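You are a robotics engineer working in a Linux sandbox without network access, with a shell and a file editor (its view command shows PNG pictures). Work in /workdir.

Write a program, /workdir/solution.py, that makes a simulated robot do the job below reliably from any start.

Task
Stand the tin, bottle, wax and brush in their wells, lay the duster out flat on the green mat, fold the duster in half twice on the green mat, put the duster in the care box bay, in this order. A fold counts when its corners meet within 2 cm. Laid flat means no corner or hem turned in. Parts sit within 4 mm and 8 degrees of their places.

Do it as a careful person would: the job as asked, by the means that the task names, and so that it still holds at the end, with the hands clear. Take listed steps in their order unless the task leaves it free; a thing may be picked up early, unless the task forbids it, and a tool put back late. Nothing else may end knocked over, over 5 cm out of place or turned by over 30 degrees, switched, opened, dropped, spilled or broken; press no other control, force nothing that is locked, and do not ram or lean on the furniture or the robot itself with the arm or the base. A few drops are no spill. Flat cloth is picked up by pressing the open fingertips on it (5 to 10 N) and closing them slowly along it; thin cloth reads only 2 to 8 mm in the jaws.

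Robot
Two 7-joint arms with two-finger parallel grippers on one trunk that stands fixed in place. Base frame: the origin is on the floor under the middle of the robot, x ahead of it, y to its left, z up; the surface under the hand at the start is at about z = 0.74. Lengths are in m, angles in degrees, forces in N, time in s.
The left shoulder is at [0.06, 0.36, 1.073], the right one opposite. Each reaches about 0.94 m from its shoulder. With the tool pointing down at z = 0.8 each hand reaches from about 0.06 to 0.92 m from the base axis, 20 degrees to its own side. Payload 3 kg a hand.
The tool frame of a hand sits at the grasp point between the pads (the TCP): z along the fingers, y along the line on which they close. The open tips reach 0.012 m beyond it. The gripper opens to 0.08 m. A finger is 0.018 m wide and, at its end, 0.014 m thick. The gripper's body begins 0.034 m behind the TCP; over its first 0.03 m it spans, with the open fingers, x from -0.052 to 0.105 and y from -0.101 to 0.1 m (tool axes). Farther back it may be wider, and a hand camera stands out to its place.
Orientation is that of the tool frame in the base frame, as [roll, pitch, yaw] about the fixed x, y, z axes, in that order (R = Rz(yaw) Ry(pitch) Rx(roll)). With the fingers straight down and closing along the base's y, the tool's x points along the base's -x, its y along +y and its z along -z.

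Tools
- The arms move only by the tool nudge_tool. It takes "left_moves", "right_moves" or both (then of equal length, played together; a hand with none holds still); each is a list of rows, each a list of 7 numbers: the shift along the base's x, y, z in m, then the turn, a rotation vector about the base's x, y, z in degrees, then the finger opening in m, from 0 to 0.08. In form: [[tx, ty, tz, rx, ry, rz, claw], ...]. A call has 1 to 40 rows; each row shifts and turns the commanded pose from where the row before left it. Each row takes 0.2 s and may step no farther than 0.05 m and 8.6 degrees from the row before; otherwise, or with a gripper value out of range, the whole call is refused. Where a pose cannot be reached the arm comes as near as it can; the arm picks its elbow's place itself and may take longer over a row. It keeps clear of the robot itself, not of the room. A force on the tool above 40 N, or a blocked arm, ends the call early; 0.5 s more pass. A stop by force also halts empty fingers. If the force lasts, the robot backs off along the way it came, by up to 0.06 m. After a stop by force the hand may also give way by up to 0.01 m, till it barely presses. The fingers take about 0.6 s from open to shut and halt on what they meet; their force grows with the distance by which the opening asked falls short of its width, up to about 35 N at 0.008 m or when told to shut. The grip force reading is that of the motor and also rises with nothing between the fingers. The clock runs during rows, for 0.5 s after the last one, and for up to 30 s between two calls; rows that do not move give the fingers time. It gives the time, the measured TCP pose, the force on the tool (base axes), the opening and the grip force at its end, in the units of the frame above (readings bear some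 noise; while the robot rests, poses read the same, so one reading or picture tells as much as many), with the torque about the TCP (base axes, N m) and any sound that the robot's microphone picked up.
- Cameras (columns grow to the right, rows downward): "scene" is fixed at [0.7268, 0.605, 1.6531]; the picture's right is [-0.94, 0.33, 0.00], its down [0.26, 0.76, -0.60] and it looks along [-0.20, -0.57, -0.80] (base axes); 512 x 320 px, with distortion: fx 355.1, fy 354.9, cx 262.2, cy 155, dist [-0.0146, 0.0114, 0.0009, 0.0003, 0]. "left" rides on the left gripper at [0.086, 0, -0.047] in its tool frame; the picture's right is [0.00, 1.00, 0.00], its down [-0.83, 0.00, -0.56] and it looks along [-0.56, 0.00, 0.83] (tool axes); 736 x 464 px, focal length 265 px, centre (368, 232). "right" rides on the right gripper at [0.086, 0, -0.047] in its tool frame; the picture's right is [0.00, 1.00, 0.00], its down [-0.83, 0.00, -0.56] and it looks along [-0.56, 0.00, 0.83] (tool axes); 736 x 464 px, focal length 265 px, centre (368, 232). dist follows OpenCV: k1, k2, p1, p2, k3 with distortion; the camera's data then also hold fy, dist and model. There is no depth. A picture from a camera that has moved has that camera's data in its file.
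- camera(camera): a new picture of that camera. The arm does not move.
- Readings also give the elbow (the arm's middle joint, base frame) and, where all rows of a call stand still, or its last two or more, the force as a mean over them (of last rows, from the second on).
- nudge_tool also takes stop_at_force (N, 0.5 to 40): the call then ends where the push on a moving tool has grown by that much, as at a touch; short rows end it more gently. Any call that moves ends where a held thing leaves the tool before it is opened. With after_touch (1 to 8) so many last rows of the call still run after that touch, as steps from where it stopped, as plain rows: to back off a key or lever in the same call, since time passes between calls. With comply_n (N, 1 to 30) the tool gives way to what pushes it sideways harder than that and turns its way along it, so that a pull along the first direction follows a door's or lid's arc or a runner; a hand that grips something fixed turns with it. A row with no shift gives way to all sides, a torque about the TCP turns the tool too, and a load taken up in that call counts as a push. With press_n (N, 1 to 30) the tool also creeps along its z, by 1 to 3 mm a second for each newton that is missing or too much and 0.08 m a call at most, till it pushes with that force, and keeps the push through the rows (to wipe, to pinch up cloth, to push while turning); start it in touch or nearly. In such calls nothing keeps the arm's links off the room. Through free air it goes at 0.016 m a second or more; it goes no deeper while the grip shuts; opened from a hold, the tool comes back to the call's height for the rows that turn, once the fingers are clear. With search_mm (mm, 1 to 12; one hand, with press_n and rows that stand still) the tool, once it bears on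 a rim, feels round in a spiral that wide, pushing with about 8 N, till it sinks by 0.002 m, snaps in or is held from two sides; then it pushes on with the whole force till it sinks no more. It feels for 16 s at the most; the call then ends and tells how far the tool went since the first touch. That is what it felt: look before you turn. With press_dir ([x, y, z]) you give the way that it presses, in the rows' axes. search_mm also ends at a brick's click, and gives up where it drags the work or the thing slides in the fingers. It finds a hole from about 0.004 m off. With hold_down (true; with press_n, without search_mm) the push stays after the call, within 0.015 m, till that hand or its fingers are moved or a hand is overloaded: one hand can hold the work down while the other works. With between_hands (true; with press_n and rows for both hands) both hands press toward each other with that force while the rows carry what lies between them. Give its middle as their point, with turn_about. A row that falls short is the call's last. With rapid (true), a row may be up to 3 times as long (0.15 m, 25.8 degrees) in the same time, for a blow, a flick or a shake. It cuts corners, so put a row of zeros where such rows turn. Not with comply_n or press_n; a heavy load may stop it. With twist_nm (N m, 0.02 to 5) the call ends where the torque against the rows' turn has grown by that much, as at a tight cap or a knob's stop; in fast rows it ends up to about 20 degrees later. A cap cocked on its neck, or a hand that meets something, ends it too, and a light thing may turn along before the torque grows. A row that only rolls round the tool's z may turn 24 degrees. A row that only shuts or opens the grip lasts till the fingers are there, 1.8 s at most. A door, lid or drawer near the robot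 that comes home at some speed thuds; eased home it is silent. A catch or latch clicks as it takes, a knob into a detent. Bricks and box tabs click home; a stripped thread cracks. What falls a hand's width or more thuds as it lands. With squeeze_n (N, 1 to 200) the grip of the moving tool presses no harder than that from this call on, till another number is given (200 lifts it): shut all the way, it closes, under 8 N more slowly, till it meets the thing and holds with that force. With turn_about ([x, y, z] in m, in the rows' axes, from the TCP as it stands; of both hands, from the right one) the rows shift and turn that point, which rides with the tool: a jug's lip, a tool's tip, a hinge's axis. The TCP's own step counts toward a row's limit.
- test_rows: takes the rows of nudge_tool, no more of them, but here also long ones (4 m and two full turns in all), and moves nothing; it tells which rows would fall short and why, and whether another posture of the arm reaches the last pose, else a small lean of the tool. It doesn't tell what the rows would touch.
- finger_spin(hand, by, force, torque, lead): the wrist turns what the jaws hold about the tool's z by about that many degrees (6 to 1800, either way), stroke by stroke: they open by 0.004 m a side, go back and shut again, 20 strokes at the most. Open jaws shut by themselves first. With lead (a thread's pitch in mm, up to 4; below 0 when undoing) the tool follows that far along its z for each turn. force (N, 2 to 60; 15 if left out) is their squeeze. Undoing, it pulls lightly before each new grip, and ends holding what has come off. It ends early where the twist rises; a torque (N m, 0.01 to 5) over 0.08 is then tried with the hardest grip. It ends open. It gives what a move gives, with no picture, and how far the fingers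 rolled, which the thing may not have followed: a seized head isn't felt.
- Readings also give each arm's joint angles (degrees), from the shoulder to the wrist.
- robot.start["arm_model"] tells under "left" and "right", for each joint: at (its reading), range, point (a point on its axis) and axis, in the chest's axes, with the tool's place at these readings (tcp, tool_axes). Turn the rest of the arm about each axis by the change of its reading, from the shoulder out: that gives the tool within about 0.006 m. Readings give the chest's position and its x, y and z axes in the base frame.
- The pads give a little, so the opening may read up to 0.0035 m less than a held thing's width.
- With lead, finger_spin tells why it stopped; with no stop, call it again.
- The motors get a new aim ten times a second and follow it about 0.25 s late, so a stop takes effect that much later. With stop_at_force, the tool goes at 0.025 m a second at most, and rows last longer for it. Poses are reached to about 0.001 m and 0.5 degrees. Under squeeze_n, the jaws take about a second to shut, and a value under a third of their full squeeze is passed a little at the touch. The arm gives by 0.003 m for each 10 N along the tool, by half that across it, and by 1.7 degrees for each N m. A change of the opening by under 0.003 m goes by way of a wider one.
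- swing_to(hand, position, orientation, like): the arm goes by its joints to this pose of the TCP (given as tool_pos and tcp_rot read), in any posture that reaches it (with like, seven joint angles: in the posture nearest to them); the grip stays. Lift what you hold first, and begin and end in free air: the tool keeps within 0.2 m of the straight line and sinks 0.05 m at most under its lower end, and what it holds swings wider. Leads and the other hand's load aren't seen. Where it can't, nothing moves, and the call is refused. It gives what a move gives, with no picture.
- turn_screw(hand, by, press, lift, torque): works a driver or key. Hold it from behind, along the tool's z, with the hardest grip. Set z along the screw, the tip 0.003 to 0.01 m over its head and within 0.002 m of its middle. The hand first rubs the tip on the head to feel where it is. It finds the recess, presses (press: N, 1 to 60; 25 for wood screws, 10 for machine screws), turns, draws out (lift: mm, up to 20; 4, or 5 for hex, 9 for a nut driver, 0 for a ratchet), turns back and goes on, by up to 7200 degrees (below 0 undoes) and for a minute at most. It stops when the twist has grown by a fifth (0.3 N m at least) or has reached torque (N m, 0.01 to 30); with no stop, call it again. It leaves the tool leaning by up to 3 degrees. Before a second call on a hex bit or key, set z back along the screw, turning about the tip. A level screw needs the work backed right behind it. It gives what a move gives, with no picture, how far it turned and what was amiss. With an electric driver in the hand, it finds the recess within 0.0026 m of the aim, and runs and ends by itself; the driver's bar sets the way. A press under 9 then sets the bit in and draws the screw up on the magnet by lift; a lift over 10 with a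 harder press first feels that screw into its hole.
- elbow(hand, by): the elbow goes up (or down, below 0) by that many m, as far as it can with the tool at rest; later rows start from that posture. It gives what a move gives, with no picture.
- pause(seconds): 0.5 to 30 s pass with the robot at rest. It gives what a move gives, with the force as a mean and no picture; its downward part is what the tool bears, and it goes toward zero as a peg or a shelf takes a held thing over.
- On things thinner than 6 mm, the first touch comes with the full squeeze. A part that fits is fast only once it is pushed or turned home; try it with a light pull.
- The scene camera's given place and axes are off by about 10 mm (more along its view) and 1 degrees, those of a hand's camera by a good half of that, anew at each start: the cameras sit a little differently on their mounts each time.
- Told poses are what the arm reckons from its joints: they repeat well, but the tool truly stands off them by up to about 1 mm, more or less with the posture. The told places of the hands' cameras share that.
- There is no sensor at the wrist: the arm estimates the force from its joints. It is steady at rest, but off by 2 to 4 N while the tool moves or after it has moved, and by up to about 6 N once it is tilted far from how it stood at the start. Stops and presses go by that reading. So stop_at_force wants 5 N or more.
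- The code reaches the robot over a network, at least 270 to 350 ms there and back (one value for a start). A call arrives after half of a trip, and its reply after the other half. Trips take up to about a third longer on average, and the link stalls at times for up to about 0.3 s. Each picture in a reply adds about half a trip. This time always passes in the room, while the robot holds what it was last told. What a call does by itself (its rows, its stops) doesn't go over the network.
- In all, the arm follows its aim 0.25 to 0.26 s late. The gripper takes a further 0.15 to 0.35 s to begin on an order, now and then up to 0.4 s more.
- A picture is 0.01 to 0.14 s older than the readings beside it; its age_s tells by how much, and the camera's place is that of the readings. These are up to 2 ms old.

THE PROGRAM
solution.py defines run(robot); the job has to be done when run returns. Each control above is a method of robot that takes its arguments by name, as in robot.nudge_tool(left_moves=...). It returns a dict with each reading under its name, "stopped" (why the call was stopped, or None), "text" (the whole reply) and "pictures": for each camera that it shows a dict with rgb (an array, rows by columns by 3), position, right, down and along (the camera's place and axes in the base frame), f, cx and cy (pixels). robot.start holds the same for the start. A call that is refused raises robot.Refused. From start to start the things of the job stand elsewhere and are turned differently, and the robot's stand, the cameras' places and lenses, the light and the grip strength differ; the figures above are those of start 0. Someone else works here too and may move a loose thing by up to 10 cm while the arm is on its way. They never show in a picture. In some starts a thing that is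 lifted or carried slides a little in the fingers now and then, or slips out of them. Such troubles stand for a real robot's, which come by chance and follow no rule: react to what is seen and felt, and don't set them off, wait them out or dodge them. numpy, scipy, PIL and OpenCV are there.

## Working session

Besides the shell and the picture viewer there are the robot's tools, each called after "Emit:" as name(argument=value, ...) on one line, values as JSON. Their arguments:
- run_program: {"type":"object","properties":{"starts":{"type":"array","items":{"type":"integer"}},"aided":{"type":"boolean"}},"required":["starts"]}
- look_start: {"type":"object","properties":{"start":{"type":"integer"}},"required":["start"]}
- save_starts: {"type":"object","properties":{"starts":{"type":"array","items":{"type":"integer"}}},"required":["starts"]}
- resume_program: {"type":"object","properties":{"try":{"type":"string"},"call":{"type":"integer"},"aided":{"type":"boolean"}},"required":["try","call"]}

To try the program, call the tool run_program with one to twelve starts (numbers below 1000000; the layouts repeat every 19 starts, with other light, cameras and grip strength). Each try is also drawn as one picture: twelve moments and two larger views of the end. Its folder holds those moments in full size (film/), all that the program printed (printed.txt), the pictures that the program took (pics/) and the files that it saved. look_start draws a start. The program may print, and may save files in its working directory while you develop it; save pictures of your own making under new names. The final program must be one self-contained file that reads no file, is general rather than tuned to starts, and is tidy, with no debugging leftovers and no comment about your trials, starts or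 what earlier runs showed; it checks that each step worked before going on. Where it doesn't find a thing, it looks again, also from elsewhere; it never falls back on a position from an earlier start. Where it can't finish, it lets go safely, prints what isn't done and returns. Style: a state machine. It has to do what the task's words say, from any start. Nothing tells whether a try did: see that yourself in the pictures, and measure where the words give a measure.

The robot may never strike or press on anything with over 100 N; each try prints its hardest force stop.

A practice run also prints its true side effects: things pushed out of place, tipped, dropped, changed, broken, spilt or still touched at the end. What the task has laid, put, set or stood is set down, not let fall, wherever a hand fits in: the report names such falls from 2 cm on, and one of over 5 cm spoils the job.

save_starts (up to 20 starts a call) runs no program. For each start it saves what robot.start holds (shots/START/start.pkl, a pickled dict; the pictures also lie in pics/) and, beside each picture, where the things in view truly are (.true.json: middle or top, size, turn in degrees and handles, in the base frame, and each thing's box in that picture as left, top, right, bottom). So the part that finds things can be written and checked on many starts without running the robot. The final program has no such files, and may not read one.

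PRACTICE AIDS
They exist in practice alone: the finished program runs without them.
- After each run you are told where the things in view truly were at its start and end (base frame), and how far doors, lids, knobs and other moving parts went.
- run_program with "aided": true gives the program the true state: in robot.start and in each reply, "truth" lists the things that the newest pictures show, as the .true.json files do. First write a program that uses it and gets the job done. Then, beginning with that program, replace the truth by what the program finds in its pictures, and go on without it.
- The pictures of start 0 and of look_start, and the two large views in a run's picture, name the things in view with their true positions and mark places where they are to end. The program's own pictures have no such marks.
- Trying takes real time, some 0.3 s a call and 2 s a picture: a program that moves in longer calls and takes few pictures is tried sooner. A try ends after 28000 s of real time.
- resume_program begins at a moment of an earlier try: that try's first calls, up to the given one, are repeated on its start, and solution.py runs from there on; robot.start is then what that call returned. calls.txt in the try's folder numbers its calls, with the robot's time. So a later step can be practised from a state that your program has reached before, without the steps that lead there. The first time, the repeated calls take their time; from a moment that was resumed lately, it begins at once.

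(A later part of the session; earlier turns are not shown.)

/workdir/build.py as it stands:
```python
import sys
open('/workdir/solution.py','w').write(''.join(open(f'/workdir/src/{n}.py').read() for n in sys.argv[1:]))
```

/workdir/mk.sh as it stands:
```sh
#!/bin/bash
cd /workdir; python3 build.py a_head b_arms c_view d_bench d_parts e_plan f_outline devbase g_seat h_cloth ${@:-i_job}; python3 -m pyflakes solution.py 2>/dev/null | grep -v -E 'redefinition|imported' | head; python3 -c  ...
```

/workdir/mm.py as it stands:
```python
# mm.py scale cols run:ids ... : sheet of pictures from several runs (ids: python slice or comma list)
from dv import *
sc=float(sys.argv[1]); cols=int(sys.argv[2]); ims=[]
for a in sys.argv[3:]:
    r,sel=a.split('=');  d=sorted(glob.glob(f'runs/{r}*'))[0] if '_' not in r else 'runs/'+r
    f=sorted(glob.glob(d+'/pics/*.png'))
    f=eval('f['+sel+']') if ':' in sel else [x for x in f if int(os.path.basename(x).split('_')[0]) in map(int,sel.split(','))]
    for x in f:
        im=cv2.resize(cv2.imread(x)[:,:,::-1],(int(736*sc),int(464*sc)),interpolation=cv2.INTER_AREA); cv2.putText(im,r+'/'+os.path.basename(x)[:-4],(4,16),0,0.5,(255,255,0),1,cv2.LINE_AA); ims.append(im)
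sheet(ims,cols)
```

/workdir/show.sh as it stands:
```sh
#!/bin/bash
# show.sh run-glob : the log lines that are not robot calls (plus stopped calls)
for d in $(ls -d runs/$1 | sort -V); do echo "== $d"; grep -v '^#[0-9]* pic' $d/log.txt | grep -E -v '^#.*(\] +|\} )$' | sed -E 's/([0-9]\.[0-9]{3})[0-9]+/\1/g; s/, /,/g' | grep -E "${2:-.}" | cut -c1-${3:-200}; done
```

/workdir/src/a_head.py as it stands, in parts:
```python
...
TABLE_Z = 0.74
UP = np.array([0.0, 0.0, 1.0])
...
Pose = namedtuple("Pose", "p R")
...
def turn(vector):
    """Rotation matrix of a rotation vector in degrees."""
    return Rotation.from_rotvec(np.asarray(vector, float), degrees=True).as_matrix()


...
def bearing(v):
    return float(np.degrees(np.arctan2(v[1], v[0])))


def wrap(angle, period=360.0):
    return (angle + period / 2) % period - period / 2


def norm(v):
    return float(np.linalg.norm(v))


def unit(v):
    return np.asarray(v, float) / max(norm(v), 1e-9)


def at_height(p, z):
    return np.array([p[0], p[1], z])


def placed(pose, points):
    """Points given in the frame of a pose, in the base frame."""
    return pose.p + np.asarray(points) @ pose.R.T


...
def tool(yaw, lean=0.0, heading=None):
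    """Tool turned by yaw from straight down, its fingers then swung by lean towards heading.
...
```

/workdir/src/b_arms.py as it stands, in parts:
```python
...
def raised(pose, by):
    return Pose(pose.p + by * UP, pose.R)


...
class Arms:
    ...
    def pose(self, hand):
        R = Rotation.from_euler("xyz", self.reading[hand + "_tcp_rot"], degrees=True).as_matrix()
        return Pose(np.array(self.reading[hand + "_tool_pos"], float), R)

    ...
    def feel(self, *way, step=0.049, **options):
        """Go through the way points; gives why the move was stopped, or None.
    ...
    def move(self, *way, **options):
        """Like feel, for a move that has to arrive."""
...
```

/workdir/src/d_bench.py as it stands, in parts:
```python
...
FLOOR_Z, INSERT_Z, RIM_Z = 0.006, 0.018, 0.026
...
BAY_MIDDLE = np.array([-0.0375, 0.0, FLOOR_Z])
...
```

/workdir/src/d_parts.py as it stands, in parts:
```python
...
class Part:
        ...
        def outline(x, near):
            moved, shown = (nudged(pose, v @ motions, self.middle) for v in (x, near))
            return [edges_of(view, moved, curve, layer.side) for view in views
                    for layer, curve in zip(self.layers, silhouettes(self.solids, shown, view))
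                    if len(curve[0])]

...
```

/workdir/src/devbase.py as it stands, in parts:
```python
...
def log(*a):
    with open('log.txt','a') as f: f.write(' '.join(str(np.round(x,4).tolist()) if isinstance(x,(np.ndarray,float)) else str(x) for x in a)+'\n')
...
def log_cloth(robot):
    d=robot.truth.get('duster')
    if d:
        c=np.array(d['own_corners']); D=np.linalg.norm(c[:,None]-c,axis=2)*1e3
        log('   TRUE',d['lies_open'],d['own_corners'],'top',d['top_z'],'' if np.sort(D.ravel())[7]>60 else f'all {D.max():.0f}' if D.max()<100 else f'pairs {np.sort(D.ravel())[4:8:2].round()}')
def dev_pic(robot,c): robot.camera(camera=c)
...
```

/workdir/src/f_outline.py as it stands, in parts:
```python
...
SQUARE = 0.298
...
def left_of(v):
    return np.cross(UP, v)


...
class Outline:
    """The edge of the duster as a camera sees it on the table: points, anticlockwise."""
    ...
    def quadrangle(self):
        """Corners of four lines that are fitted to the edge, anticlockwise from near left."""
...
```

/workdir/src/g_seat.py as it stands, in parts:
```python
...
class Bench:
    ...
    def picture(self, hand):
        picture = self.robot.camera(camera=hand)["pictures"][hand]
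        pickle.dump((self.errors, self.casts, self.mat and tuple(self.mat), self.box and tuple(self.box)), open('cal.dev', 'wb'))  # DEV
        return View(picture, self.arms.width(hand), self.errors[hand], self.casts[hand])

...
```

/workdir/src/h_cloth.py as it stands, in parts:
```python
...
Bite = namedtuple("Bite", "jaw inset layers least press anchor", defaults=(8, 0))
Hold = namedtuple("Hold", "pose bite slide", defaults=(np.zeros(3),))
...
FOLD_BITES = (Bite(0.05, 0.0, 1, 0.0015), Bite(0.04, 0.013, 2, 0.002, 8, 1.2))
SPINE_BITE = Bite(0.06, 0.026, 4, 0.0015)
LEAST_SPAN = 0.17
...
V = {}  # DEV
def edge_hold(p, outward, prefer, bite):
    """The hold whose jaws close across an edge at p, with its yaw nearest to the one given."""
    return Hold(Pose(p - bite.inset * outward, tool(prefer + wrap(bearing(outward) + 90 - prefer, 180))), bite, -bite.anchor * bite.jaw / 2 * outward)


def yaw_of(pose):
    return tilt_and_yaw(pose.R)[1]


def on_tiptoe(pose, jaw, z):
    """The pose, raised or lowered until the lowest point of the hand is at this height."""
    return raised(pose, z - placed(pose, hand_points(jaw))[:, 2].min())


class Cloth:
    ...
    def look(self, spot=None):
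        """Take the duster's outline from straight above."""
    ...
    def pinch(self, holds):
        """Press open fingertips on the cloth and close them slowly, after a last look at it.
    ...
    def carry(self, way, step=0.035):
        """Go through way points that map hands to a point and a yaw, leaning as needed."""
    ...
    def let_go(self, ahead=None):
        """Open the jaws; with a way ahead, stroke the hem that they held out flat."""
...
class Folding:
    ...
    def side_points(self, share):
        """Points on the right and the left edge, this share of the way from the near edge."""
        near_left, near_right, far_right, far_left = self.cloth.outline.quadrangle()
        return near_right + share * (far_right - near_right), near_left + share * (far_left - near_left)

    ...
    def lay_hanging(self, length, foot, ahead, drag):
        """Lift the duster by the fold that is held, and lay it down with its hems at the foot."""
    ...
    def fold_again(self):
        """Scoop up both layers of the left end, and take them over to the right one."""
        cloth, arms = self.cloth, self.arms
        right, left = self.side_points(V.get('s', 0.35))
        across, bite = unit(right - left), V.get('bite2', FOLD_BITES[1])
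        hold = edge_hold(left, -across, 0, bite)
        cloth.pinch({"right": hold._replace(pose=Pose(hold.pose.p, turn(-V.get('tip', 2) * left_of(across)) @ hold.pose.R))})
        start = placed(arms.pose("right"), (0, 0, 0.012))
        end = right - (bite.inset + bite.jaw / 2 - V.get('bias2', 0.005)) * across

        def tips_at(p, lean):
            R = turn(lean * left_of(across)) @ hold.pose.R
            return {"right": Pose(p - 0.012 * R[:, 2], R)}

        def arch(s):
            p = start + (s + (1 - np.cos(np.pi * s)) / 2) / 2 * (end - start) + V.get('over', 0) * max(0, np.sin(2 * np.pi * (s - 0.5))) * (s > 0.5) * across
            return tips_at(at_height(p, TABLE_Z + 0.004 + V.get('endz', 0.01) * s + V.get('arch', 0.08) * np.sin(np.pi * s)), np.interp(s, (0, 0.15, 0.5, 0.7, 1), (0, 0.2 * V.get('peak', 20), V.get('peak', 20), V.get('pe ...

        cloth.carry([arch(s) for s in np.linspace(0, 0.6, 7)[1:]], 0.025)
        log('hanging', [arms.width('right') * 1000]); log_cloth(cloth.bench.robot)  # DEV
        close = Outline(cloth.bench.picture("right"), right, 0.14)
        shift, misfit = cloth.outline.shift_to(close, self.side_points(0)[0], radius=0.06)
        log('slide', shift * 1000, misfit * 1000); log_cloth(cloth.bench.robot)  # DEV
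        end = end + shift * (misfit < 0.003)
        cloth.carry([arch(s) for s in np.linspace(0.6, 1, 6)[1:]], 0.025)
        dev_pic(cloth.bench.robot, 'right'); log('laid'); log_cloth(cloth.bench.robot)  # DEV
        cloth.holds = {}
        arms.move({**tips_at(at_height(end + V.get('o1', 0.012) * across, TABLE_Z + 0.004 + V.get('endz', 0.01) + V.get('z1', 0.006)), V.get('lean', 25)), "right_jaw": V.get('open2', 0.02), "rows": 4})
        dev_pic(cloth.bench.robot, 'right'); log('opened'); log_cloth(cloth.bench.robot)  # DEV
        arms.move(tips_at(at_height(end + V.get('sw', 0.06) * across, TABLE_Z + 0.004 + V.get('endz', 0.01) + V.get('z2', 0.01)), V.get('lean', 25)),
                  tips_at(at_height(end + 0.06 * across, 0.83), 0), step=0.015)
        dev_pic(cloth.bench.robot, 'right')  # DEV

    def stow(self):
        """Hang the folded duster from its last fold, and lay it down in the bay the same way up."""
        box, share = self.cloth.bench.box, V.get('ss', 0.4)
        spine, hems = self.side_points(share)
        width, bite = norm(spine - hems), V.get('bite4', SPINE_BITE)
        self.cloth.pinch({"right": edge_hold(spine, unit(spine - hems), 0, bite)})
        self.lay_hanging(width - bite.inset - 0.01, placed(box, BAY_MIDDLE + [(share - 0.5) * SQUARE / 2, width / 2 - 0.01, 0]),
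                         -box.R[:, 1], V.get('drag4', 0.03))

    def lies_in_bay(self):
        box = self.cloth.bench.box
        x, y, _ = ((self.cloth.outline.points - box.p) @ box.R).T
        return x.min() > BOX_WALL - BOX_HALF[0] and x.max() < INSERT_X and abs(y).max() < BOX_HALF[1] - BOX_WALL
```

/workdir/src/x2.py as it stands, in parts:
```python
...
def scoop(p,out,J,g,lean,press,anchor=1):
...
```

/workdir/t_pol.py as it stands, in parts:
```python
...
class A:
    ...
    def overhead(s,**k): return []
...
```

View /workdir/v/m.png

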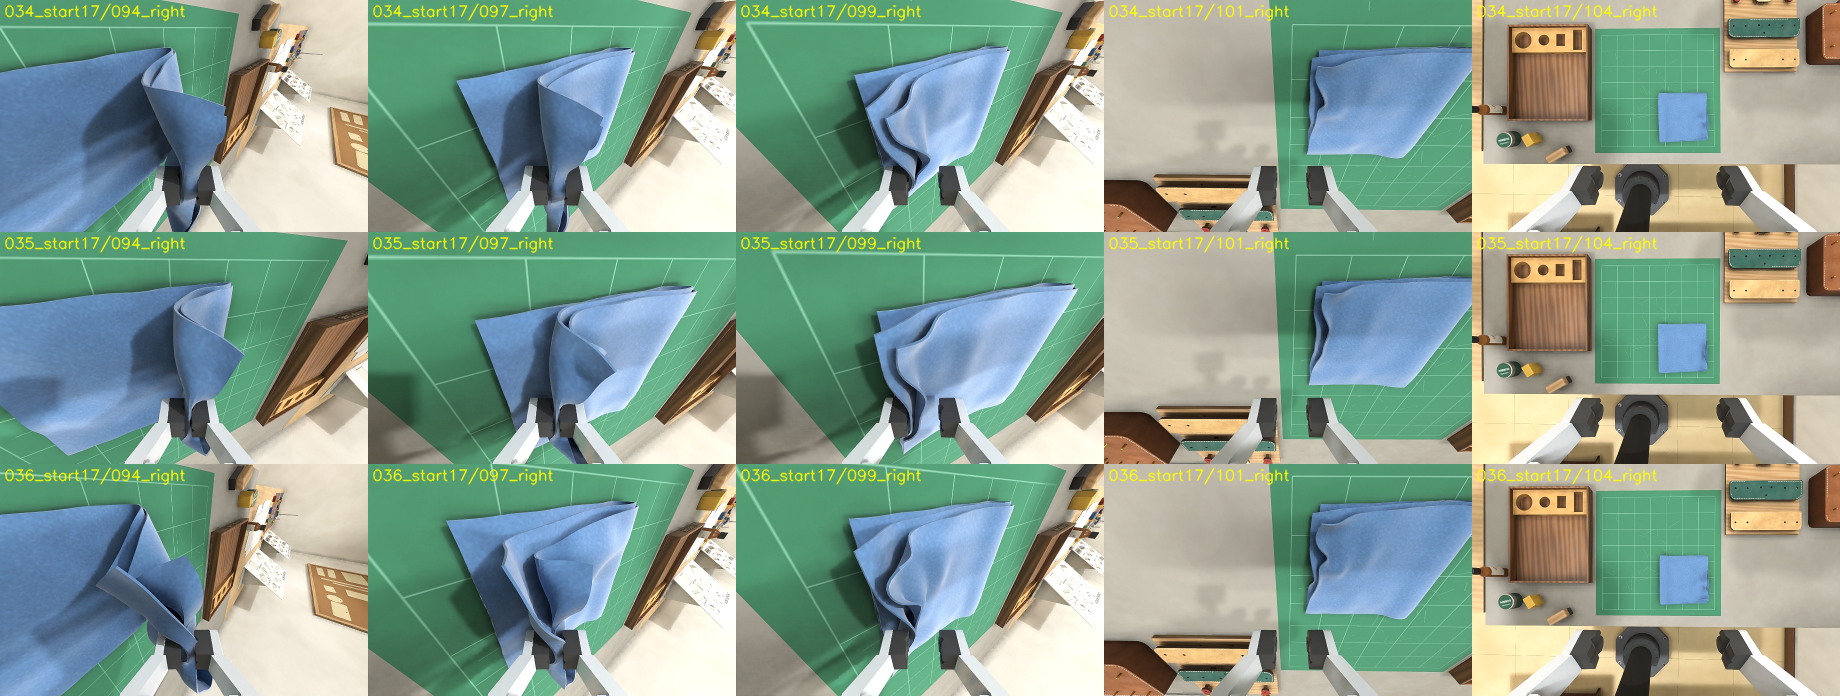

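```bash
cd /workdir
python3 - <<'E'
s=open('src/h_cloth.py').read()
a=s.index("        close = Outline(cloth.bench.picture(\"right\"), right, 0.14)"); b=s.index("        cloth.carry([arch(s) for s in np.linspace(0.6, 1, 6)[1:]], 0.025)")
s=s[:a]+s[b:]
s=s.replace("V.get('s', 0.35)","V.get('s', 0.44)").replace("V.get('bias2', 0.005)) * across","V.get('bias2', 0.0)) * across - V.get('biasx', 0.003) * left_of(across)").replace("V.get('peak', 20)","V.get('peak', 25)").replace("V.get('arch', 0.08)","V.get('arch', 0.045)").replace("V.get('z1', 0.006)","V.get('z1', 0)").replace("V.get('z2', 0.01)","V.get('z2', 0)")
a=s.index('    def stow(self):'); b=s.index('    def lies_in_bay')
s=s[:a]+'''    def scoop(self, p, outward, bite):
        """Pin the layers with one finger, while the other one pushes their edge up."""
        hold = edge_hold(p, outward, 0, bite)
        self.cloth.pinch({"right": hold._replace(pose=Pose(hold.pose.p, turn(V.get('tip', 2) * left_of(outward)) @ hold.pose.R))})

    def stow(self):
        """Hang the folded duster from its last fold, and lay it down in the bay the same way up."""
        cloth, box, share = self.cloth, self.cloth.bench.box, V.get('ss', 0.45)
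        hems, spine = self.side_points(share)
        width, bite = norm(spine - hems), V.get('bite4', SPINE_BITE)
        self.scoop(spine, unit(spine - hems), bite)
        length = width - bite.inset - bite.jaw / 2
        foot = placed(box, BAY_MIDDLE + [(share - 0.5) * SQUARE / 2, -width / 2, 0])
        if V.get('low'):
            ahead, start = box.R[:, 1], self.arms.pose("right").p
            yaw, z = bearing(box.R[:, 0]), TABLE_Z + V['low']
            cloth.carry([{"right": (at_height(start + 0.04 * ahead, z), yaw)}, {"right": (at_height(foot + 0.02 * ahead, z), yaw)}], 0.025)
            dev_pic(cloth.bench.robot, 'scene'); log('hanging', [self.arms.width('right') * 1000]); log_cloth(cloth.bench.robot)  # DEV
            cloth.carry([{"right": (at_height(foot + (length - 0.02) * ahead, z - 0.01), yaw)}, {"right": (foot + (length + 0.01) * ahead + 0.02 * UP, yaw)}], 0.025)
            log('laid'); log_cloth(cloth.bench.robot)  # DEV
            return cloth.let_go()
        self.lay_hanging(length, foot, box.R[:, 1], V.get('drag4', 0.02))

'''+s[b:]
s=s.replace('''        cloth.pinch({"right": hold._replace(pose=Pose(hold.pose.p, turn(-V.get('tip', 2) * left_of(across)) @ hold.pose.R))})
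''','''        self.scoop(left, -across, bite)
''')
s=s.replace("SPINE_BITE = Bite(0.06, 0.026, 4, 0.0015)","SPINE_BITE = Bite(0.04, 0.012, 4, 0.002, 8, 1.2)")
open('src/h_cloth.py','w').write(s)
E
./mk.sh; cat > queue.txt <<'E'
run='025_start17',folds=1,once=1
run='025_start17',folds=1,once=1,low=0.08,arch=0.055,bias2=-0.002
E
```

```text
(no output)
```

Emit:
resume_program(try="025_start17", call=59, aided=true)

```text
start 17: the program ran to its end; ended at 258 s after 31 calls; force stops 0; side effects: none; picture: runs/037_start17/film.png
truly, at the start (base frame, m): dubbin tin middle [0.528, 0.32, 0.754], turned 103.0 degrees; oil bottle middle [0.617, 0.354, 0.779], turned 83.0 degrees; wax block middle [0.529, 0.245, 0.757], turned 122.0 degrees; horsehair brush middle [0.485, 0.165, 0.757], turned -151.0 degrees; duster middle [0.687, -0.172, 0.762], its own corners [[0.655, -0.062, 0.746], [0.669, -0.184, 0.741], [0.786, -0.202, 0.747], [0.617, -0.143, 0.741]], 19% lying open; green mat top [0.678, -0.13, 0.74], turned -90.0 degrees; care box bay top [0.691, 0.195, 0.746], turned -90.0 degrees; wooden care box middle [0.728, 0.195, 0.753], turned -90.0 degrees; order box lid flap middle [0.698, 0.537, 0.741], turned to 0.0 degrees (shut 90.0, open 0.0); order box right lid wing middle [0.589, 0.638, 0.741], turned to 0.0 degrees (shut 90.0, open 0.0)
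truly, at the end (base frame, m): dubbin tin middle [0.528, 0.32, 0.754], turned 103.0 degrees; oil bottle middle [0.617, 0.354, 0.779], turned 83.0 degrees; wax block middle [0.529, 0.245, 0.757], turned 122.0 degrees; horsehair brush middle [0.485, 0.165, 0.757], turned -151.0 degrees; duster middle [0.688, 0.155, 0.759], its own corners [[0.598, 0.145, 0.753], [0.619, 0.126, 0.747], [0.687, 0.036, 0.741], [0.694, 0.037, 0.749]], 31% lying open; green mat top [0.678, -0.13, 0.74], turned -90.0 degrees; care box bay top [0.691, 0.195, 0.746], turned -90.0 degrees; wooden care box middle [0.728, 0.195, 0.753], turned -90.0 degrees
truly, parts that move: order box lid flap turns from 90 (shut) to 0 (open) degrees: 0 at the start, 0 to 0 on the way, 0 at the end; order box right lid wing turns from 90 (shut) to 0 (open) degrees: 0 at the start, 0 to 0 on the way, 0 at the end
run='025_start17',folds=1,once=1
```

Emit:
resume_program(try="025_start17", call=59, aided=true)

```text
start 17: the program ran to its end; ended at 256 s after 30 calls; force stops 0; side effects: none; picture: runs/038_start17/film.png
truly, at the start (base frame, m): dubbin tin middle [0.528, 0.32, 0.754], turned 103.0 degrees; oil bottle middle [0.617, 0.354, 0.779], turned 83.0 degrees; wax block middle [0.529, 0.245, 0.757], turned 122.0 degrees; horsehair brush middle [0.485, 0.165, 0.757], turned -151.0 degrees; duster middle [0.687, -0.172, 0.762], its own corners [[0.655, -0.062, 0.746], [0.669, -0.184, 0.741], [0.786, -0.202, 0.747], [0.617, -0.143, 0.741]], 19% lying open; green mat top [0.678, -0.13, 0.74], turned -90.0 degrees; care box bay top [0.691, 0.195, 0.746], turned -90.0 degrees; wooden care box middle [0.728, 0.195, 0.753], turned -90.0 degrees; order box lid flap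 middle [0.698, 0.537, 0.741], turned to 0.0 degrees (shut 90.0, open 0.0); order box right lid wing middle [0.589, 0.638, 0.741], turned to 0.0 degrees (shut 90.0, open 0.0)
truly, at the end (base frame, m): dubbin tin middle [0.528, 0.32, 0.754], turned 103.0 degrees; oil bottle middle [0.617, 0.354, 0.779], turned 83.0 degrees; wax block middle [0.529, 0.245, 0.757], turned 122.0 degrees; horsehair brush middle [0.485, 0.165, 0.757], turned -151.0 degrees; duster middle [0.694, 0.183, 0.75], its own corners [[0.618, 0.139, 0.76], [0.632, 0.106, 0.747], [0.63, 0.102, 0.749], [0.633, 0.103, 0.752]], 28% lying open; green mat top [0.678, -0.13, 0.74], turned -90.0 degrees; care box bay top [0.691, 0.195, 0.746], turned -90.0 degrees; wooden care box middle [0.728, 0.195, 0.753], turned -90.0 degrees
truly, parts that move: order box lid flap turns from 90 (shut) to 0 (open) degrees: 0 at the start, 0 to 0 on the way, 0 at the end; order box right lid wing turns from 90 (shut) to 0 (open) degrees: 0 at the start, 0 to 0 on the way, 0 at the end
run='025_start17',folds=1,once=1,low=0.08,arch=0.055,bias2=-0.002
```

```bash
cd /workdir; python3 folds.py '037_*,038_*' pinched,hanging,laid;  ./show.sh '03[78]_*' 'sides|SETB'; python3 mm.py 0.5 5 037_start17=-5: 038_start17=-5:
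```

```text
== runs/037_start17 run='025_start17',folds=1,once=1
  fold2 pinc 3D 285 xy 285 [[14, 140, 15], [-7, -138, 1], [-9, -144, 4], [6, 138, 20]] top 28 [10.5]
  fold2 hang 3D 147 xy 131 [[11, 63, 71], [-4, -62, 1], [-6, -68, 4], [4, 63, 71]] top 78 [10.4]
  fold2 laid 3D 60 xy 51 [[12, 20, 37], [-5, -21, 1], [-7, -27, 5], [5, 20, 39]] top 45 [10.4]
  fold2 outl 3D 15 xy 10 [[9, 2, 13], [1, 4, 1], [0, -2, 3], [0, -3, 5]] top 20 [10.4]
  stow  pinc 3D 14 xy 9 [[7, 2, 13], [0, 4, 1], [-1, -2, 3], [0, -4, 5]] top 28 [9.3]
  stow  hang 3D 71 xy 65 [[-7, -29, 64], [2, 35, 41], [0, 2, 1], [0, -2, 2]] top 194 [8.4]
  stow  laid 3D 149 xy 149 [[-54, 65, 14], [-34, 46, 7], [34, -46, 1], [39, -50, 28]] top 62 [8.4]
  stow  outl 3D 145 xy 144 [[-55, 63, 13], [-34, 44, 7], [34, -46, 1], [41, -45, 9]] top 55 [8.4]
== runs/038_start17 run='025_start17',folds=1,once=1,low=0.08,arch=0.055,bias2=-0.002
  fold2 pinc 3D 287 xy 287 [[14, 142, 15], [-6, -139, 1], [-8, -144, 4], [6, 139, 19]] top 28 [10.4]
  fold2 hang 3D 154 xy 135 [[11, 65, 77], [-4, -64, 1], [-6, -70, 4], [4, 65, 77]] top 84 [10.3]
  fold2 laid 3D 62 xy 54 [[12, 24, 35], [-5, -22, 1], [-7, -27, 5], [6, 22, 38]] top 42 [10.3]
  fold2 outl 3D 15 xy 11 [[7, 3, 14], [0, 2, 1], [-1, -4, 3], [0, -3, 6]] top 19 [10.3]
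  stow  pinc 3D 27 xy 25 [[-3, 21, 13], [1, 3, 1], [0, -4, 3], [2, -3, 6]] top 20 [2.4]
  stow  hang 3D 37 xy 32 [[-5, 28, 23], [0, 3, 1], [-1, -3, 3], [1, -3, 5]] top 81 [2.3]
  stow  laid 3D 41 xy 40 [[-11, 35, 19], [1, 1, 7], [0, -3, 9], [2, -1, 12]] top 38 [2.3]
  stow  outl 3D 40 xy 39 [[-13, 35, 20], [1, 2, 7], [-1, -3, 9], [2, -2, 12]] top 27 [2.3]
== runs/037_start17
sides 1 [4.091,-0.062,-7.443,0.532] 0.993 corner gaps [9,4,0,-1]
sides 2 [5.281,0.741,1.946,2.413] 1.031 corner gaps [4,4,4,3]
== runs/038_start17
sides 1 [3.979,-0.149,-7.416,0.805] 0.994 corner gaps [9,4,0,-1]
sides 2 [5.965,0.160,0.510,2.578] 1.026 corner gaps [5,4,2,3]
sides 2 [20.048,9.096,-2.830,3.057] 1.087 corner gaps [9,8,2,1]
```

View /workdir/v/m.png

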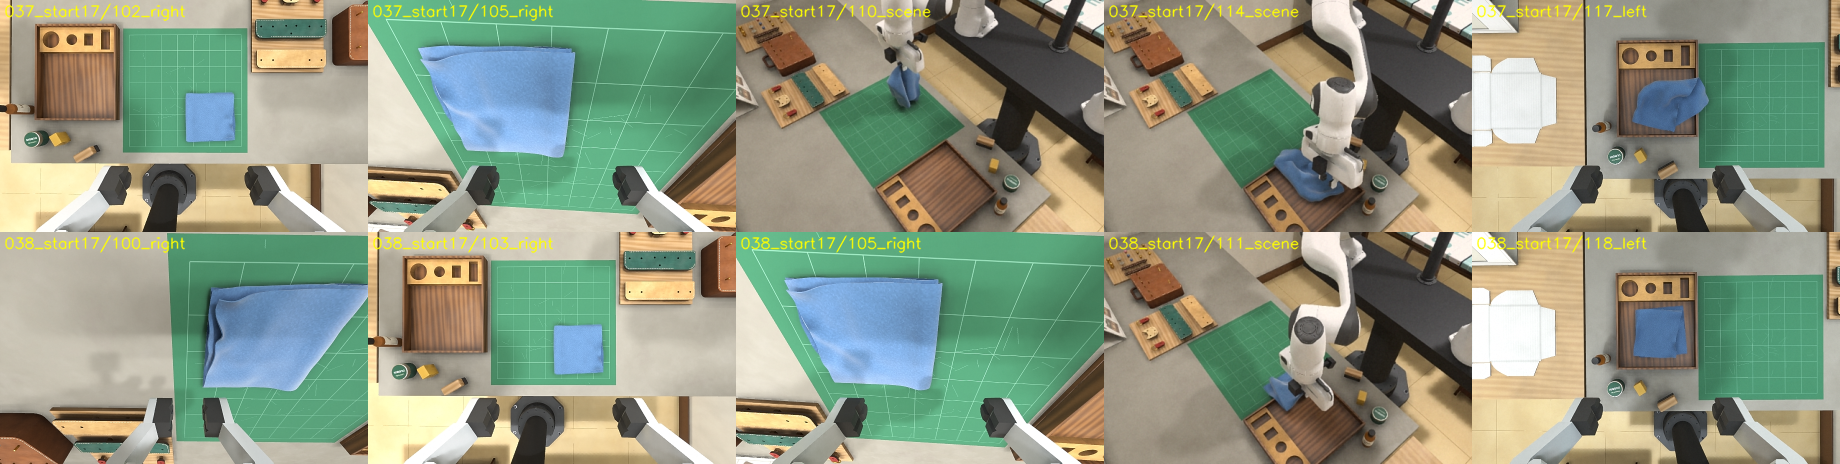

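```bash
cd /workdir; for r in 037 038; do sed -n '/ACT stow/,$p' runs/${r}_start17/log.txt | grep -v -E 'TRUE|pic' | cut -c1-210 | head -12; done
```

```text
ACT stow
#18 t=225.1 r=100 right [0.5852, -0.1462, 0.8397] rot [-178.2, -0.2, -177.8] F [-0.1, -0.8, -0.6] w 0.0798 q [-1, 26, 23, 122, -20, 35, 34]  
correction [-0.1568, 1.1186, 0.0] 0.1459 0.0
shift right [-0.1568, 1.1186, 0.0] [-13, 37] lean 2
#20 t=228.0 r=107 right [0.5849, -0.1451, 0.7581] rot [-178.1, -0.2, -177.7] F [0.5, -1.3, -1.5] w 0.0398 q [4, 37, 17, 120, -26, 28, 39]  
#21 t=232.3 r=130 right [0.5873, -0.1673, 0.7549] rot [-178.3, 0.1, -177.7] F [-0.1, 3.8, 8.3] w 0.0093 q [2, 37, 16, 121, -26, 26, 37] {'press_n': 8} 
pinched [9.299999999999999] ['right']
#22 t=234.1 r=139 right [0.5857, -0.1695, 0.7805] rot [-178.0, -0.2, -177.7] F [0.5, 0.5, -1.6] w 0.0084 q [1, 33, 18, 122, -24, 29, 36]  
lifted [8.4]
#23 t=236.1 r=150 right [0.586, -0.1693, 0.927] rot [179.8, 0.0, -177.6] F [0.3, 0.0, -2.0] w 0.0084 q [-7, 15, 27, 124, -9, 43, 24]  
hanging [8.4]
#25 t=242.6 r=188 right [0.6823, 0.24, 0.7672] rot [160.4, 19.1, 176.7] F [1.5, -0.3, 2.5] w 0.0083 q [36, 80, 18, 44, -25, 31, 53]  
ACT stow
#18 t=225.4 r=114 right [0.586, -0.1452, 0.8388] rot [-178.1, -0.4, -177.4] F [0.0, -0.7, -0.7] w 0.0796 q [0, 27, 22, 122, -20, 36, 34]  
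correction [0.0763, 1.117, 0.0] 0.1532 0.3418
shift right [-0.1161, 1.1057, 0.0] [-13, 37] lean 2
#20 t=228.3 r=121 right [0.5858, -0.1437, 0.7572] rot [-178.1, -0.4, -177.4] F [0.0, -1.0, -0.5] w 0.0396 q [5, 37, 16, 119, -25, 28, 38]  
#21 t=232.6 r=145 right [0.588, -0.1667, 0.7549] rot [-178.1, -0.1, -177.3] F [0.4, 2.9, 7.5] w 0.0024 q [3, 37, 15, 120, -25, 26, 36] {'press_n': 8} 
pinched [2.4] ['right']
#22 t=234.4 r=156 right [0.5866, -0.169, 0.7804] rot [-178.1, -0.1, -177.3] F [0.9, 0.3, -0.7] w 0.0023 q [2, 33, 17, 122, -24, 28, 34]  
lifted [2.3]
#23 t=238.2 r=180 right [0.6811, 0.1398, 0.8199] rot [-179.9, -0.4, -180.0] F [0.7, 0.4, -1.9] w 0.0023 q [31, 71, 17, 43, -18, 68, 44]  
hanging [2.3]
#25 t=241.0 r=203 right [0.681, 0.2511, 0.7683] rot [157.9, 21.1, 176.0] F [0.6, -0.8, 3.2] w 0.0023 q [38, 81, 14, 43, -22, 28, 53]  
```

```bash
cd /workdir; sed -n '70,80p' runs/038_start17/calls.txt; grep -n -E '^#1[3-8] |ACT' runs/038_start17/log.txt | cut -c1-120; ls runs/038_start17/cal.dev
cat > src/x3.py <<'E'
def rel(msg):
    dev_pic(robot,'right'); c=np.array(robot.truth['duster']['own_corners']); log('STEP',msg,'w',round(A.width('right')*1e3,1),'z',round((A.pose('right').p[2]-.74)*1e3,1),((c-c0)*1e3).round().astype(int).tolist(),round(cdist(c,c).max()*1e3))
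def grip(p,out,J,lean,press,anchor,z=0.0045):
    global c0
    R=turn(lean*left_of(out))@tool(wrap(bearing(out)+90,180))
    pose=on_tiptoe(Pose(p,R),J,TABLE_Z+z)
    A.move(*A.overhead(right=raised(pose,0.05)),{'right_jaw':J,'rows':3})
    A.move({'right':raised(pose,0.012)},{'right':pose,'step':0.004},step=0.02)
    c0=np.array(robot.truth['duster']['own_corners'])
    opt=dict(press_n=press,press_dir=[0,0,-1]) if press else {}
    A.feel({'right':None,'rows':4},**opt); rel(f'pressed J{J} lean{lean} press{press} anchor{anchor}')
    s=A.aim['right']; n=int(J/0.004)
    for ks in (range(1,n//2+1),range(n//2+1,n+1)):
        A.feel(*[{'right':s.p-anchor*k/n*J/2*out+0.0003*(k%2)*left_of(out),'right_jaw':(1-k/n)*J} for k in ks],{'right':None,'rows':2},**opt); rel('closed')
    C.holds={'right':Hold(pose,Bite(J,0,4,0.001))}
def drag(way):
    for k,(p,yaw) in enumerate(way):
        C.carry([{'right':(p,yaw)}],0.025)
        if k in (0,len(way)-2): rel('drag')
    C.let_go(); rel('released')
C.look(); nl,nr,fr,fl=C.outline.quadrangle(); box=C.bench.box; bay=placed(box,BAY_MIDDLE); X,Y=box.R[:,0],box.R[:,1]
if V['kind']=='edge':
    J,g,lean,press,anchor=V['cfg']; out=unit(nl-nr); p=nl+V.get('ss',0.45)*(fl-nl)
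    grip(p+(g-J/2)*out,out,J,lean,press,anchor); L=0.155-(J-g); foot=bay-0.0775*Y-0.007*X; z=TABLE_Z+V.get('low',0.07); st=A.pose('right').p
    drag([(at_height(st+0.04*Y,z),0),(at_height(foot+0.02*Y,z),0),(at_height(foot+(L-0.02)*Y,z-0.01),0),(foot+(L+0.005)*Y+0.02*UP,0)])
else:
    J,inset,zz,press=V['cfg']; d=unit(fl-nr)
    grip(fl-inset*d,left_of(d),J,0,press,0,zz); z=TABLE_Z+V.get('low',0.07); st=A.pose('right').p; yaw=yaw_of(A.aim['right']); D=unit(X+Y)
    end=bay+(0.11-inset)*D
    drag([(at_height(st+0.03*d,z),yaw),(at_height(end-0.19*D,z),yaw),(at_height(end-0.04*D,z-0.01),yaw),(end+0.02*UP,yaw)])
C.look(placed(box,BAY_MIDDLE-[0.04,0,FLOOR_Z]))
E
cat > queue.txt <<'E'
run='025_start17',exp='x3.py',kind='edge',cfg=(0.05,0.008,4.5,8,1.1)
run='025_start17',exp='x3.py',kind='tip',cfg=(0.07,0.024,0.001,0)
run='025_start17',exp='x3.py',kind='edge',cfg=(0.04,0.008,7,6,1.0)
E
```

```text
70 206.5 s camera
71 208.3 s nudge_tool
72 208.6 s camera
73 211.6 s nudge_tool
74 212.0 s camera
75 218.6 s nudge_tool
76 218.9 s camera
77 225.4 s nudge_tool
78 225.7 s camera
79 228.3 s nudge_tool
80 232.6 s nudge_tool
8:ACT fold2
27:#13 pic 098_right.png
30:#14 t=211.6 r=96 right [0.5828, -0.3074, 0.8414] rot [179.9, -0.2, -179.1] F [0.8, -0.2, -0.8] w 0.0203 q [-12, 20, 1
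31:#15 pic 100_right.png
32:#16 t=218.6 r=105 right [0.553, -0.1303, 1.0724] rot [179.8, -34.1, 0.2] F [0.5, 0.4, -1.5] w 0.0796 q [-4, -12, 29, 
33:#17 pic 103_right.png
37:ACT stow
38:#18 t=225.4 r=114 right [0.586, -0.1452, 0.8388] rot [-178.1, -0.4, -177.4] F [0.0, -0.7, -0.7] w 0.0796 q [0, 27, 22
runs/038_start17/cal.dev
```

Emit:
resume_program(try="038_start17", call=75, aided=true)

```text
start 17: the program ran to its end; ended at 264 s after 22 calls; force stops 0; side effects: none; picture: runs/039_start17/film.png
truly, at the start (base frame, m): dubbin tin middle [0.528, 0.32, 0.754], turned 103.0 degrees; oil bottle middle [0.617, 0.354, 0.779], turned 83.0 degrees; wax block middle [0.529, 0.245, 0.757], turned 122.0 degrees; horsehair brush middle [0.485, 0.165, 0.757], turned -151.0 degrees; duster middle [0.687, -0.172, 0.762], its own corners [[0.655, -0.062, 0.746], [0.669, -0.184, 0.741], [0.786, -0.202, 0.747], [0.617, -0.143, 0.741]], 19% lying open; green mat top [0.678, -0.13, 0.74], turned -90.0 degrees; care box bay top [0.691, 0.195, 0.746], turned -90.0 degrees; wooden care box middle [0.728, 0.195, 0.753], turned -90.0 degrees; order box lid flap middle [0.698, 0.537, 0.741], turned to 0.0 degrees (shut 90.0, open 0.0); order box right lid wing middle [0.589, 0.638, 0.741], turned to 0.0 degrees (shut 90.0, open 0.0)
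truly, at the end (base frame, m): dubbin tin middle [0.528, 0.32, 0.754], turned 103.0 degrees; oil bottle middle [0.617, 0.354, 0.779], turned 83.0 degrees; wax block middle [0.529, 0.245, 0.757], turned 122.0 degrees; horsehair brush middle [0.485, 0.165, 0.757], turned -151.0 degrees; duster middle [0.693, 0.194, 0.751], its own corners [[0.628, 0.131, 0.759], [0.628, 0.123, 0.747], [0.626, 0.12, 0.749], [0.628, 0.12, 0.751]], 25% lying open; green mat top [0.678, -0.13, 0.74], turned -90.0 degrees; care box bay top [0.691, 0.195, 0.746], turned -90.0 degrees; wooden care box middle [0.728, 0.195, 0.753], turned -90.0 degrees
truly, parts that move: order box lid flap turns from 90 (shut) to 0 (open) degrees: 0 at the start, 0 to 0 on the way, 0 at the end; order box right lid wing turns from 90 (shut) to 0 (open) degrees: 0 at the start, 0 to 0 on the way, 0 at the end; order box left lid wing turns from 90 (shut) to 0 (open) degrees: 0 at the start, 0 to 0 on the way, 0 at the end; order box lid turns from 90 (shut) to 0 (open) degrees: 0 at the start, 0 to 0 on the way, 0 at the end
run='025_start17',exp='x3.py',kind='edge',cfg=(0.05,0.008,4.5,8,1.1)
```

Emit:
resume_program(try="038_start17", call=75, aided=true)

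```text
start 17: the program ran to its end; ended at 249 s after 15 calls; force stops 0; side effects: care cloth is still touched; picture: runs/040_start17/film.png
truly, at the start (base frame, m): dubbin tin middle [0.528, 0.32, 0.754], turned 103.0 degrees; oil bottle middle [0.617, 0.354, 0.779], turned 83.0 degrees; wax block middle [0.529, 0.245, 0.757], turned 122.0 degrees; horsehair brush middle [0.485, 0.165, 0.757], turned -151.0 degrees; duster middle [0.687, -0.172, 0.762], its own corners [[0.655, -0.062, 0.746], [0.669, -0.184, 0.741], [0.786, -0.202, 0.747], [0.617, -0.143, 0.741]], 19% lying open; green mat top [0.678, -0.13, 0.74], turned -90.0 degrees; care box bay top [0.691, 0.195, 0.746], turned -90.0 degrees; wooden care box middle [0.728, 0.195, 0.753], turned -90.0 degrees; order box lid flap middle [0.698, 0.537, 0.741], turned to 0.0 degrees (shut 90.0, open 0.0); order box right lid wing middle [0.589, 0.638, 0.741], turned to 0.0 degrees (shut 90.0, open 0.0)
truly, at the end (base frame, m): dubbin tin middle [0.528, 0.32, 0.754], turned 103.0 degrees; oil bottle middle [0.617, 0.354, 0.779], turned 83.0 degrees; wax block middle [0.529, 0.245, 0.757], turned 122.0 degrees; horsehair brush middle [0.485, 0.165, 0.757], turned -151.0 degrees; duster middle [0.683, 0.176, 0.761], its own corners [[0.621, 0.107, 0.759], [0.623, 0.104, 0.747], [0.622, 0.1, 0.751], [0.621, 0.103, 0.752]], 19% lying open; green mat top [0.678, -0.13, 0.74], turned -90.0 degrees; care box bay top [0.691, 0.195, 0.746], turned -90.0 degrees; wooden care box middle [0.728, 0.195, 0.753], turned -90.0 degrees; order box lid flap middle [0.698, 0.537, 0.741], turned to 0.0 degrees (shut 90.0, open 0.0); order box right lid wing middle [0.589, 0.638, 0.741], turned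 to 0.0 degrees (shut 90.0, open 0.0); order box right back ear middle [0.58, 0.75, 0.741], turned to 0.0 degrees (shut 90.0, open 0.0); order box lid middle [0.698, 0.641, 0.741], turned to 0.0 degrees (shut 90.0, open 0.0); order box left lid wing middle [0.807, 0.637, 0.741], turned to 0.0 degrees (shut 90.0, open 0.0); order box right side middle [0.58, 0.861, 0.741], turned to 0.0 degrees (shut 90.0, open 0.0); order box back wall middle [0.698, 0.749, 0.741], turned to -0.0 degrees (shut 90.0, open 0.0)
truly, parts that move: order box lid flap turns from 90 (shut) to 0 (open) degrees: 0 at the start, 0 to 0 on the way, 0 at the end; order box right lid wing turns from 90 (shut) to 0 (open) degrees: 0 at the start, 0 to 0 on the way, 0 at the end; order box right back ear turns from 90 (shut) to 0 (open) degrees: 0 at the start, 0 to 0 on the way, 0 at the end; order box lid turns from 90 (shut) to 0 (open) degrees: 0 at the start, 0 to 0 on the way, 0 at the end; order box right side turns from 90 (shut) to 0 (open) degrees: 0 at the start, 0 to 0 on the way, 0 at the end; order box back wall turns from 90 (shut) to 0 (open) degrees: -0 at the start, -0 to -0 on the way, -0 at the end; order box left lid wing turns from 90 (shut) to 0 (open) degrees: 0 at the start, 0 to 0 on the way, 0 at the end
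run='025_start17',exp='x3.py',kind='tip',cfg=(0.07,0.024,0.001,0)
Setback: the way for the duster is out of reach
```

Emit:
resume_program(try="038_start17", call=75, aided=true)

```text
start 17: the program ran to its end; ended at 263 s after 22 calls; force stops 0; side effects: none; picture: runs/041_start17/film.png
truly, at the start (base frame, m): dubbin tin middle [0.528, 0.32, 0.754], turned 103.0 degrees; oil bottle middle [0.617, 0.354, 0.779], turned 83.0 degrees; wax block middle [0.529, 0.245, 0.757], turned 122.0 degrees; horsehair brush middle [0.485, 0.165, 0.757], turned -151.0 degrees; duster middle [0.687, -0.172, 0.762], its own corners [[0.655, -0.062, 0.746], [0.669, -0.184, 0.741], [0.786, -0.202, 0.747], [0.617, -0.143, 0.741]], 19% lying open; green mat top [0.678, -0.13, 0.74], turned -90.0 degrees; care box bay top [0.691, 0.195, 0.746], turned -90.0 degrees; wooden care box middle [0.728, 0.195, 0.753], turned -90.0 degrees; order box lid flap middle [0.698, 0.537, 0.741], turned to 0.0 degrees (shut 90.0, open 0.0); order box right lid wing middle [0.589, 0.638, 0.741], turned to 0.0 degrees (shut 90.0, open 0.0)
truly, at the end (base frame, m): dubbin tin middle [0.528, 0.32, 0.754], turned 103.0 degrees; oil bottle middle [0.617, 0.354, 0.779], turned 83.0 degrees; wax block middle [0.529, 0.245, 0.757], turned 122.0 degrees; horsehair brush middle [0.485, 0.165, 0.757], turned -151.0 degrees; duster middle [0.691, 0.188, 0.75], its own corners [[0.623, 0.132, 0.76], [0.623, 0.118, 0.747], [0.621, 0.114, 0.749], [0.623, 0.115, 0.751]], 27% lying open; green mat top [0.678, -0.13, 0.74], turned -90.0 degrees; care box bay top [0.691, 0.195, 0.746], turned -90.0 degrees; wooden care box middle [0.728, 0.195, 0.753], turned -90.0 degrees
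truly, parts that move: order box lid flap turns from 90 (shut) to 0 (open) degrees: 0 at the start, 0 to 0 on the way, 0 at the end; order box right lid wing turns from 90 (shut) to 0 (open) degrees: 0 at the start, 0 to 0 on the way, 0 at the end; order box right back ear turns from 90 (shut) to 0 (open) degrees: 0 at the start, 0 to 0 on the way, 0 at the end; order box lid turns from 90 (shut) to 0 (open) degrees: 0 at the start, 0 to 0 on the way, 0 at the end; order box right side turns from 90 (shut) to 0 (open) degrees: 0 at the start, 0 to 0 on the way, 0 at the end; order box back wall turns from 90 (shut) to 0 (open) degrees: -0 at the start, -0 to -0 on the way, -0 at the end; order box left lid wing turns from 90 (shut) to 0 (open) degrees: 0 at the start, 0 to 0 on the way, 0 at the end
run='025_start17',exp='x3.py',kind='edge',cfg=(0.04,0.008,7,6,1.0)
```

```bash
cd /workdir; for r in 039 040 041; do ./show.sh "${r}_*" 'STEP|SETB|TRUE' 200; done; python3 mm.py 0.42 6 039_start17=-7:-1 040_start17=-7:-1 041_start17=-7:-1 039_start17=-1: 040_start17=-1: 041_start17=-1:
```

```text
== runs/039_start17
   TRUE 0.27 [[0.532,-0.277,0.754],[0.525,-0.278,0.741],[0.524,-0.284,0.743],[0.525,-0.283,0.746]] top 0.759 all 15
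STEP pressed J0.05 lean4.5 press8 anchor1.1 w 49.2 z 14.6 [[0,0,0],[0,0,0],[0,0,0],[0,0,0]] 15
STEP closed w 23.8 z 14.2 [[-2,3,-1],[0,0,0],[0,0,0],[0,0,0]] 15
STEP closed w 3.4 z 14.7 [[-1,-2,0],[1,-5,0],[0,-5,0],[1,-6,-1]] 16
STEP drag w 3.4 z 65.5 [[-10,58,-1],[-6,56,0],[-7,56,0],[-6,54,-1]] 14
STEP drag w 3.3 z 60.1 [[91,406,6],[97,399,6],[95,402,6],[97,401,5]] 16
   TRUE 0.25 [[0.628,0.131,0.759],[0.628,0.123,0.747],[0.626,0.12,0.749],[0.628,0.12,0.751]] top 0.773 all 15
STEP released w 25.3 z 105.0 [[96,408,5],[103,401,6],[102,404,6],[103,403,5]] 15
   TRUE 0.25 [[0.628,0.131,0.759],[0.628,0.123,0.747],[0.626,0.12,0.749],[0.628,0.12,0.751]] top 0.773 all 15
== runs/040_start17
   TRUE 0.27 [[0.532,-0.277,0.754],[0.525,-0.278,0.741],[0.524,-0.284,0.743],[0.525,-0.283,0.746]] top 0.759 all 15
STEP pressed J0.07 lean0 press0 anchor0 w 69.6 z 13.5 [[0,0,0],[0,0,0],[0,0,0],[0,0,0]] 15
STEP closed w 35.7 z 13.3 [[-1,5,-2],[2,3,0],[2,3,0],[1,5,-1]] 14
STEP closed w 4.0 z 13.4 [[2,10,-7],[6,8,0],[6,8,-1],[5,10,-1]] 11
STEP drag w 4.0 z 69.1 [[37,39,-7],[42,38,0],[43,38,-1],[41,40,-2]] 10
STEP drag w 4.0 z 60.9 [[89,384,5],[98,382,6],[98,384,8],[96,386,6]] 13
SETBACK the way for the duster is out of reach
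== runs/041_start17
   TRUE 0.27 [[0.532,-0.277,0.754],[0.525,-0.278,0.741],[0.524,-0.284,0.743],[0.525,-0.283,0.746]] top 0.759 all 15
STEP pressed J0.04 lean7 press6 anchor1.0 w 39.3 z 15.8 [[0,0,0],[0,0,0],[0,0,0],[0,0,0]] 15
STEP closed w 19.1 z 15.0 [[0,-5,0],[0,-4,0],[0,-5,0],[1,-4,-1]] 15
STEP closed w 3.3 z 18.3 [[-2,-6,-1],[1,-10,0],[1,-11,0],[2,-11,0]] 16
STEP drag w 3.3 z 66.6 [[-12,56,-2],[-8,47,0],[-9,47,0],[-8,47,-1]] 19
STEP drag w 3.3 z 60.2 [[86,407,6],[91,393,6],[90,396,6],[91,396,5]] 21
   TRUE 0.27 [[0.623,0.132,0.76],[0.623,0.118,0.747],[0.621,0.114,0.749],[0.623,0.115,0.751]] top 0.765 all 21
STEP released w 25.3 z 105.9 [[91,409,6],[98,396,6],[97,398,6],[98,398,5]] 21
   TRUE 0.27 [[0.623,0.132,0.76],[0.623,0.118,0.747],[0.621,0.114,0.749],[0.623,0.115,0.751]] top 0.765 all 21
```

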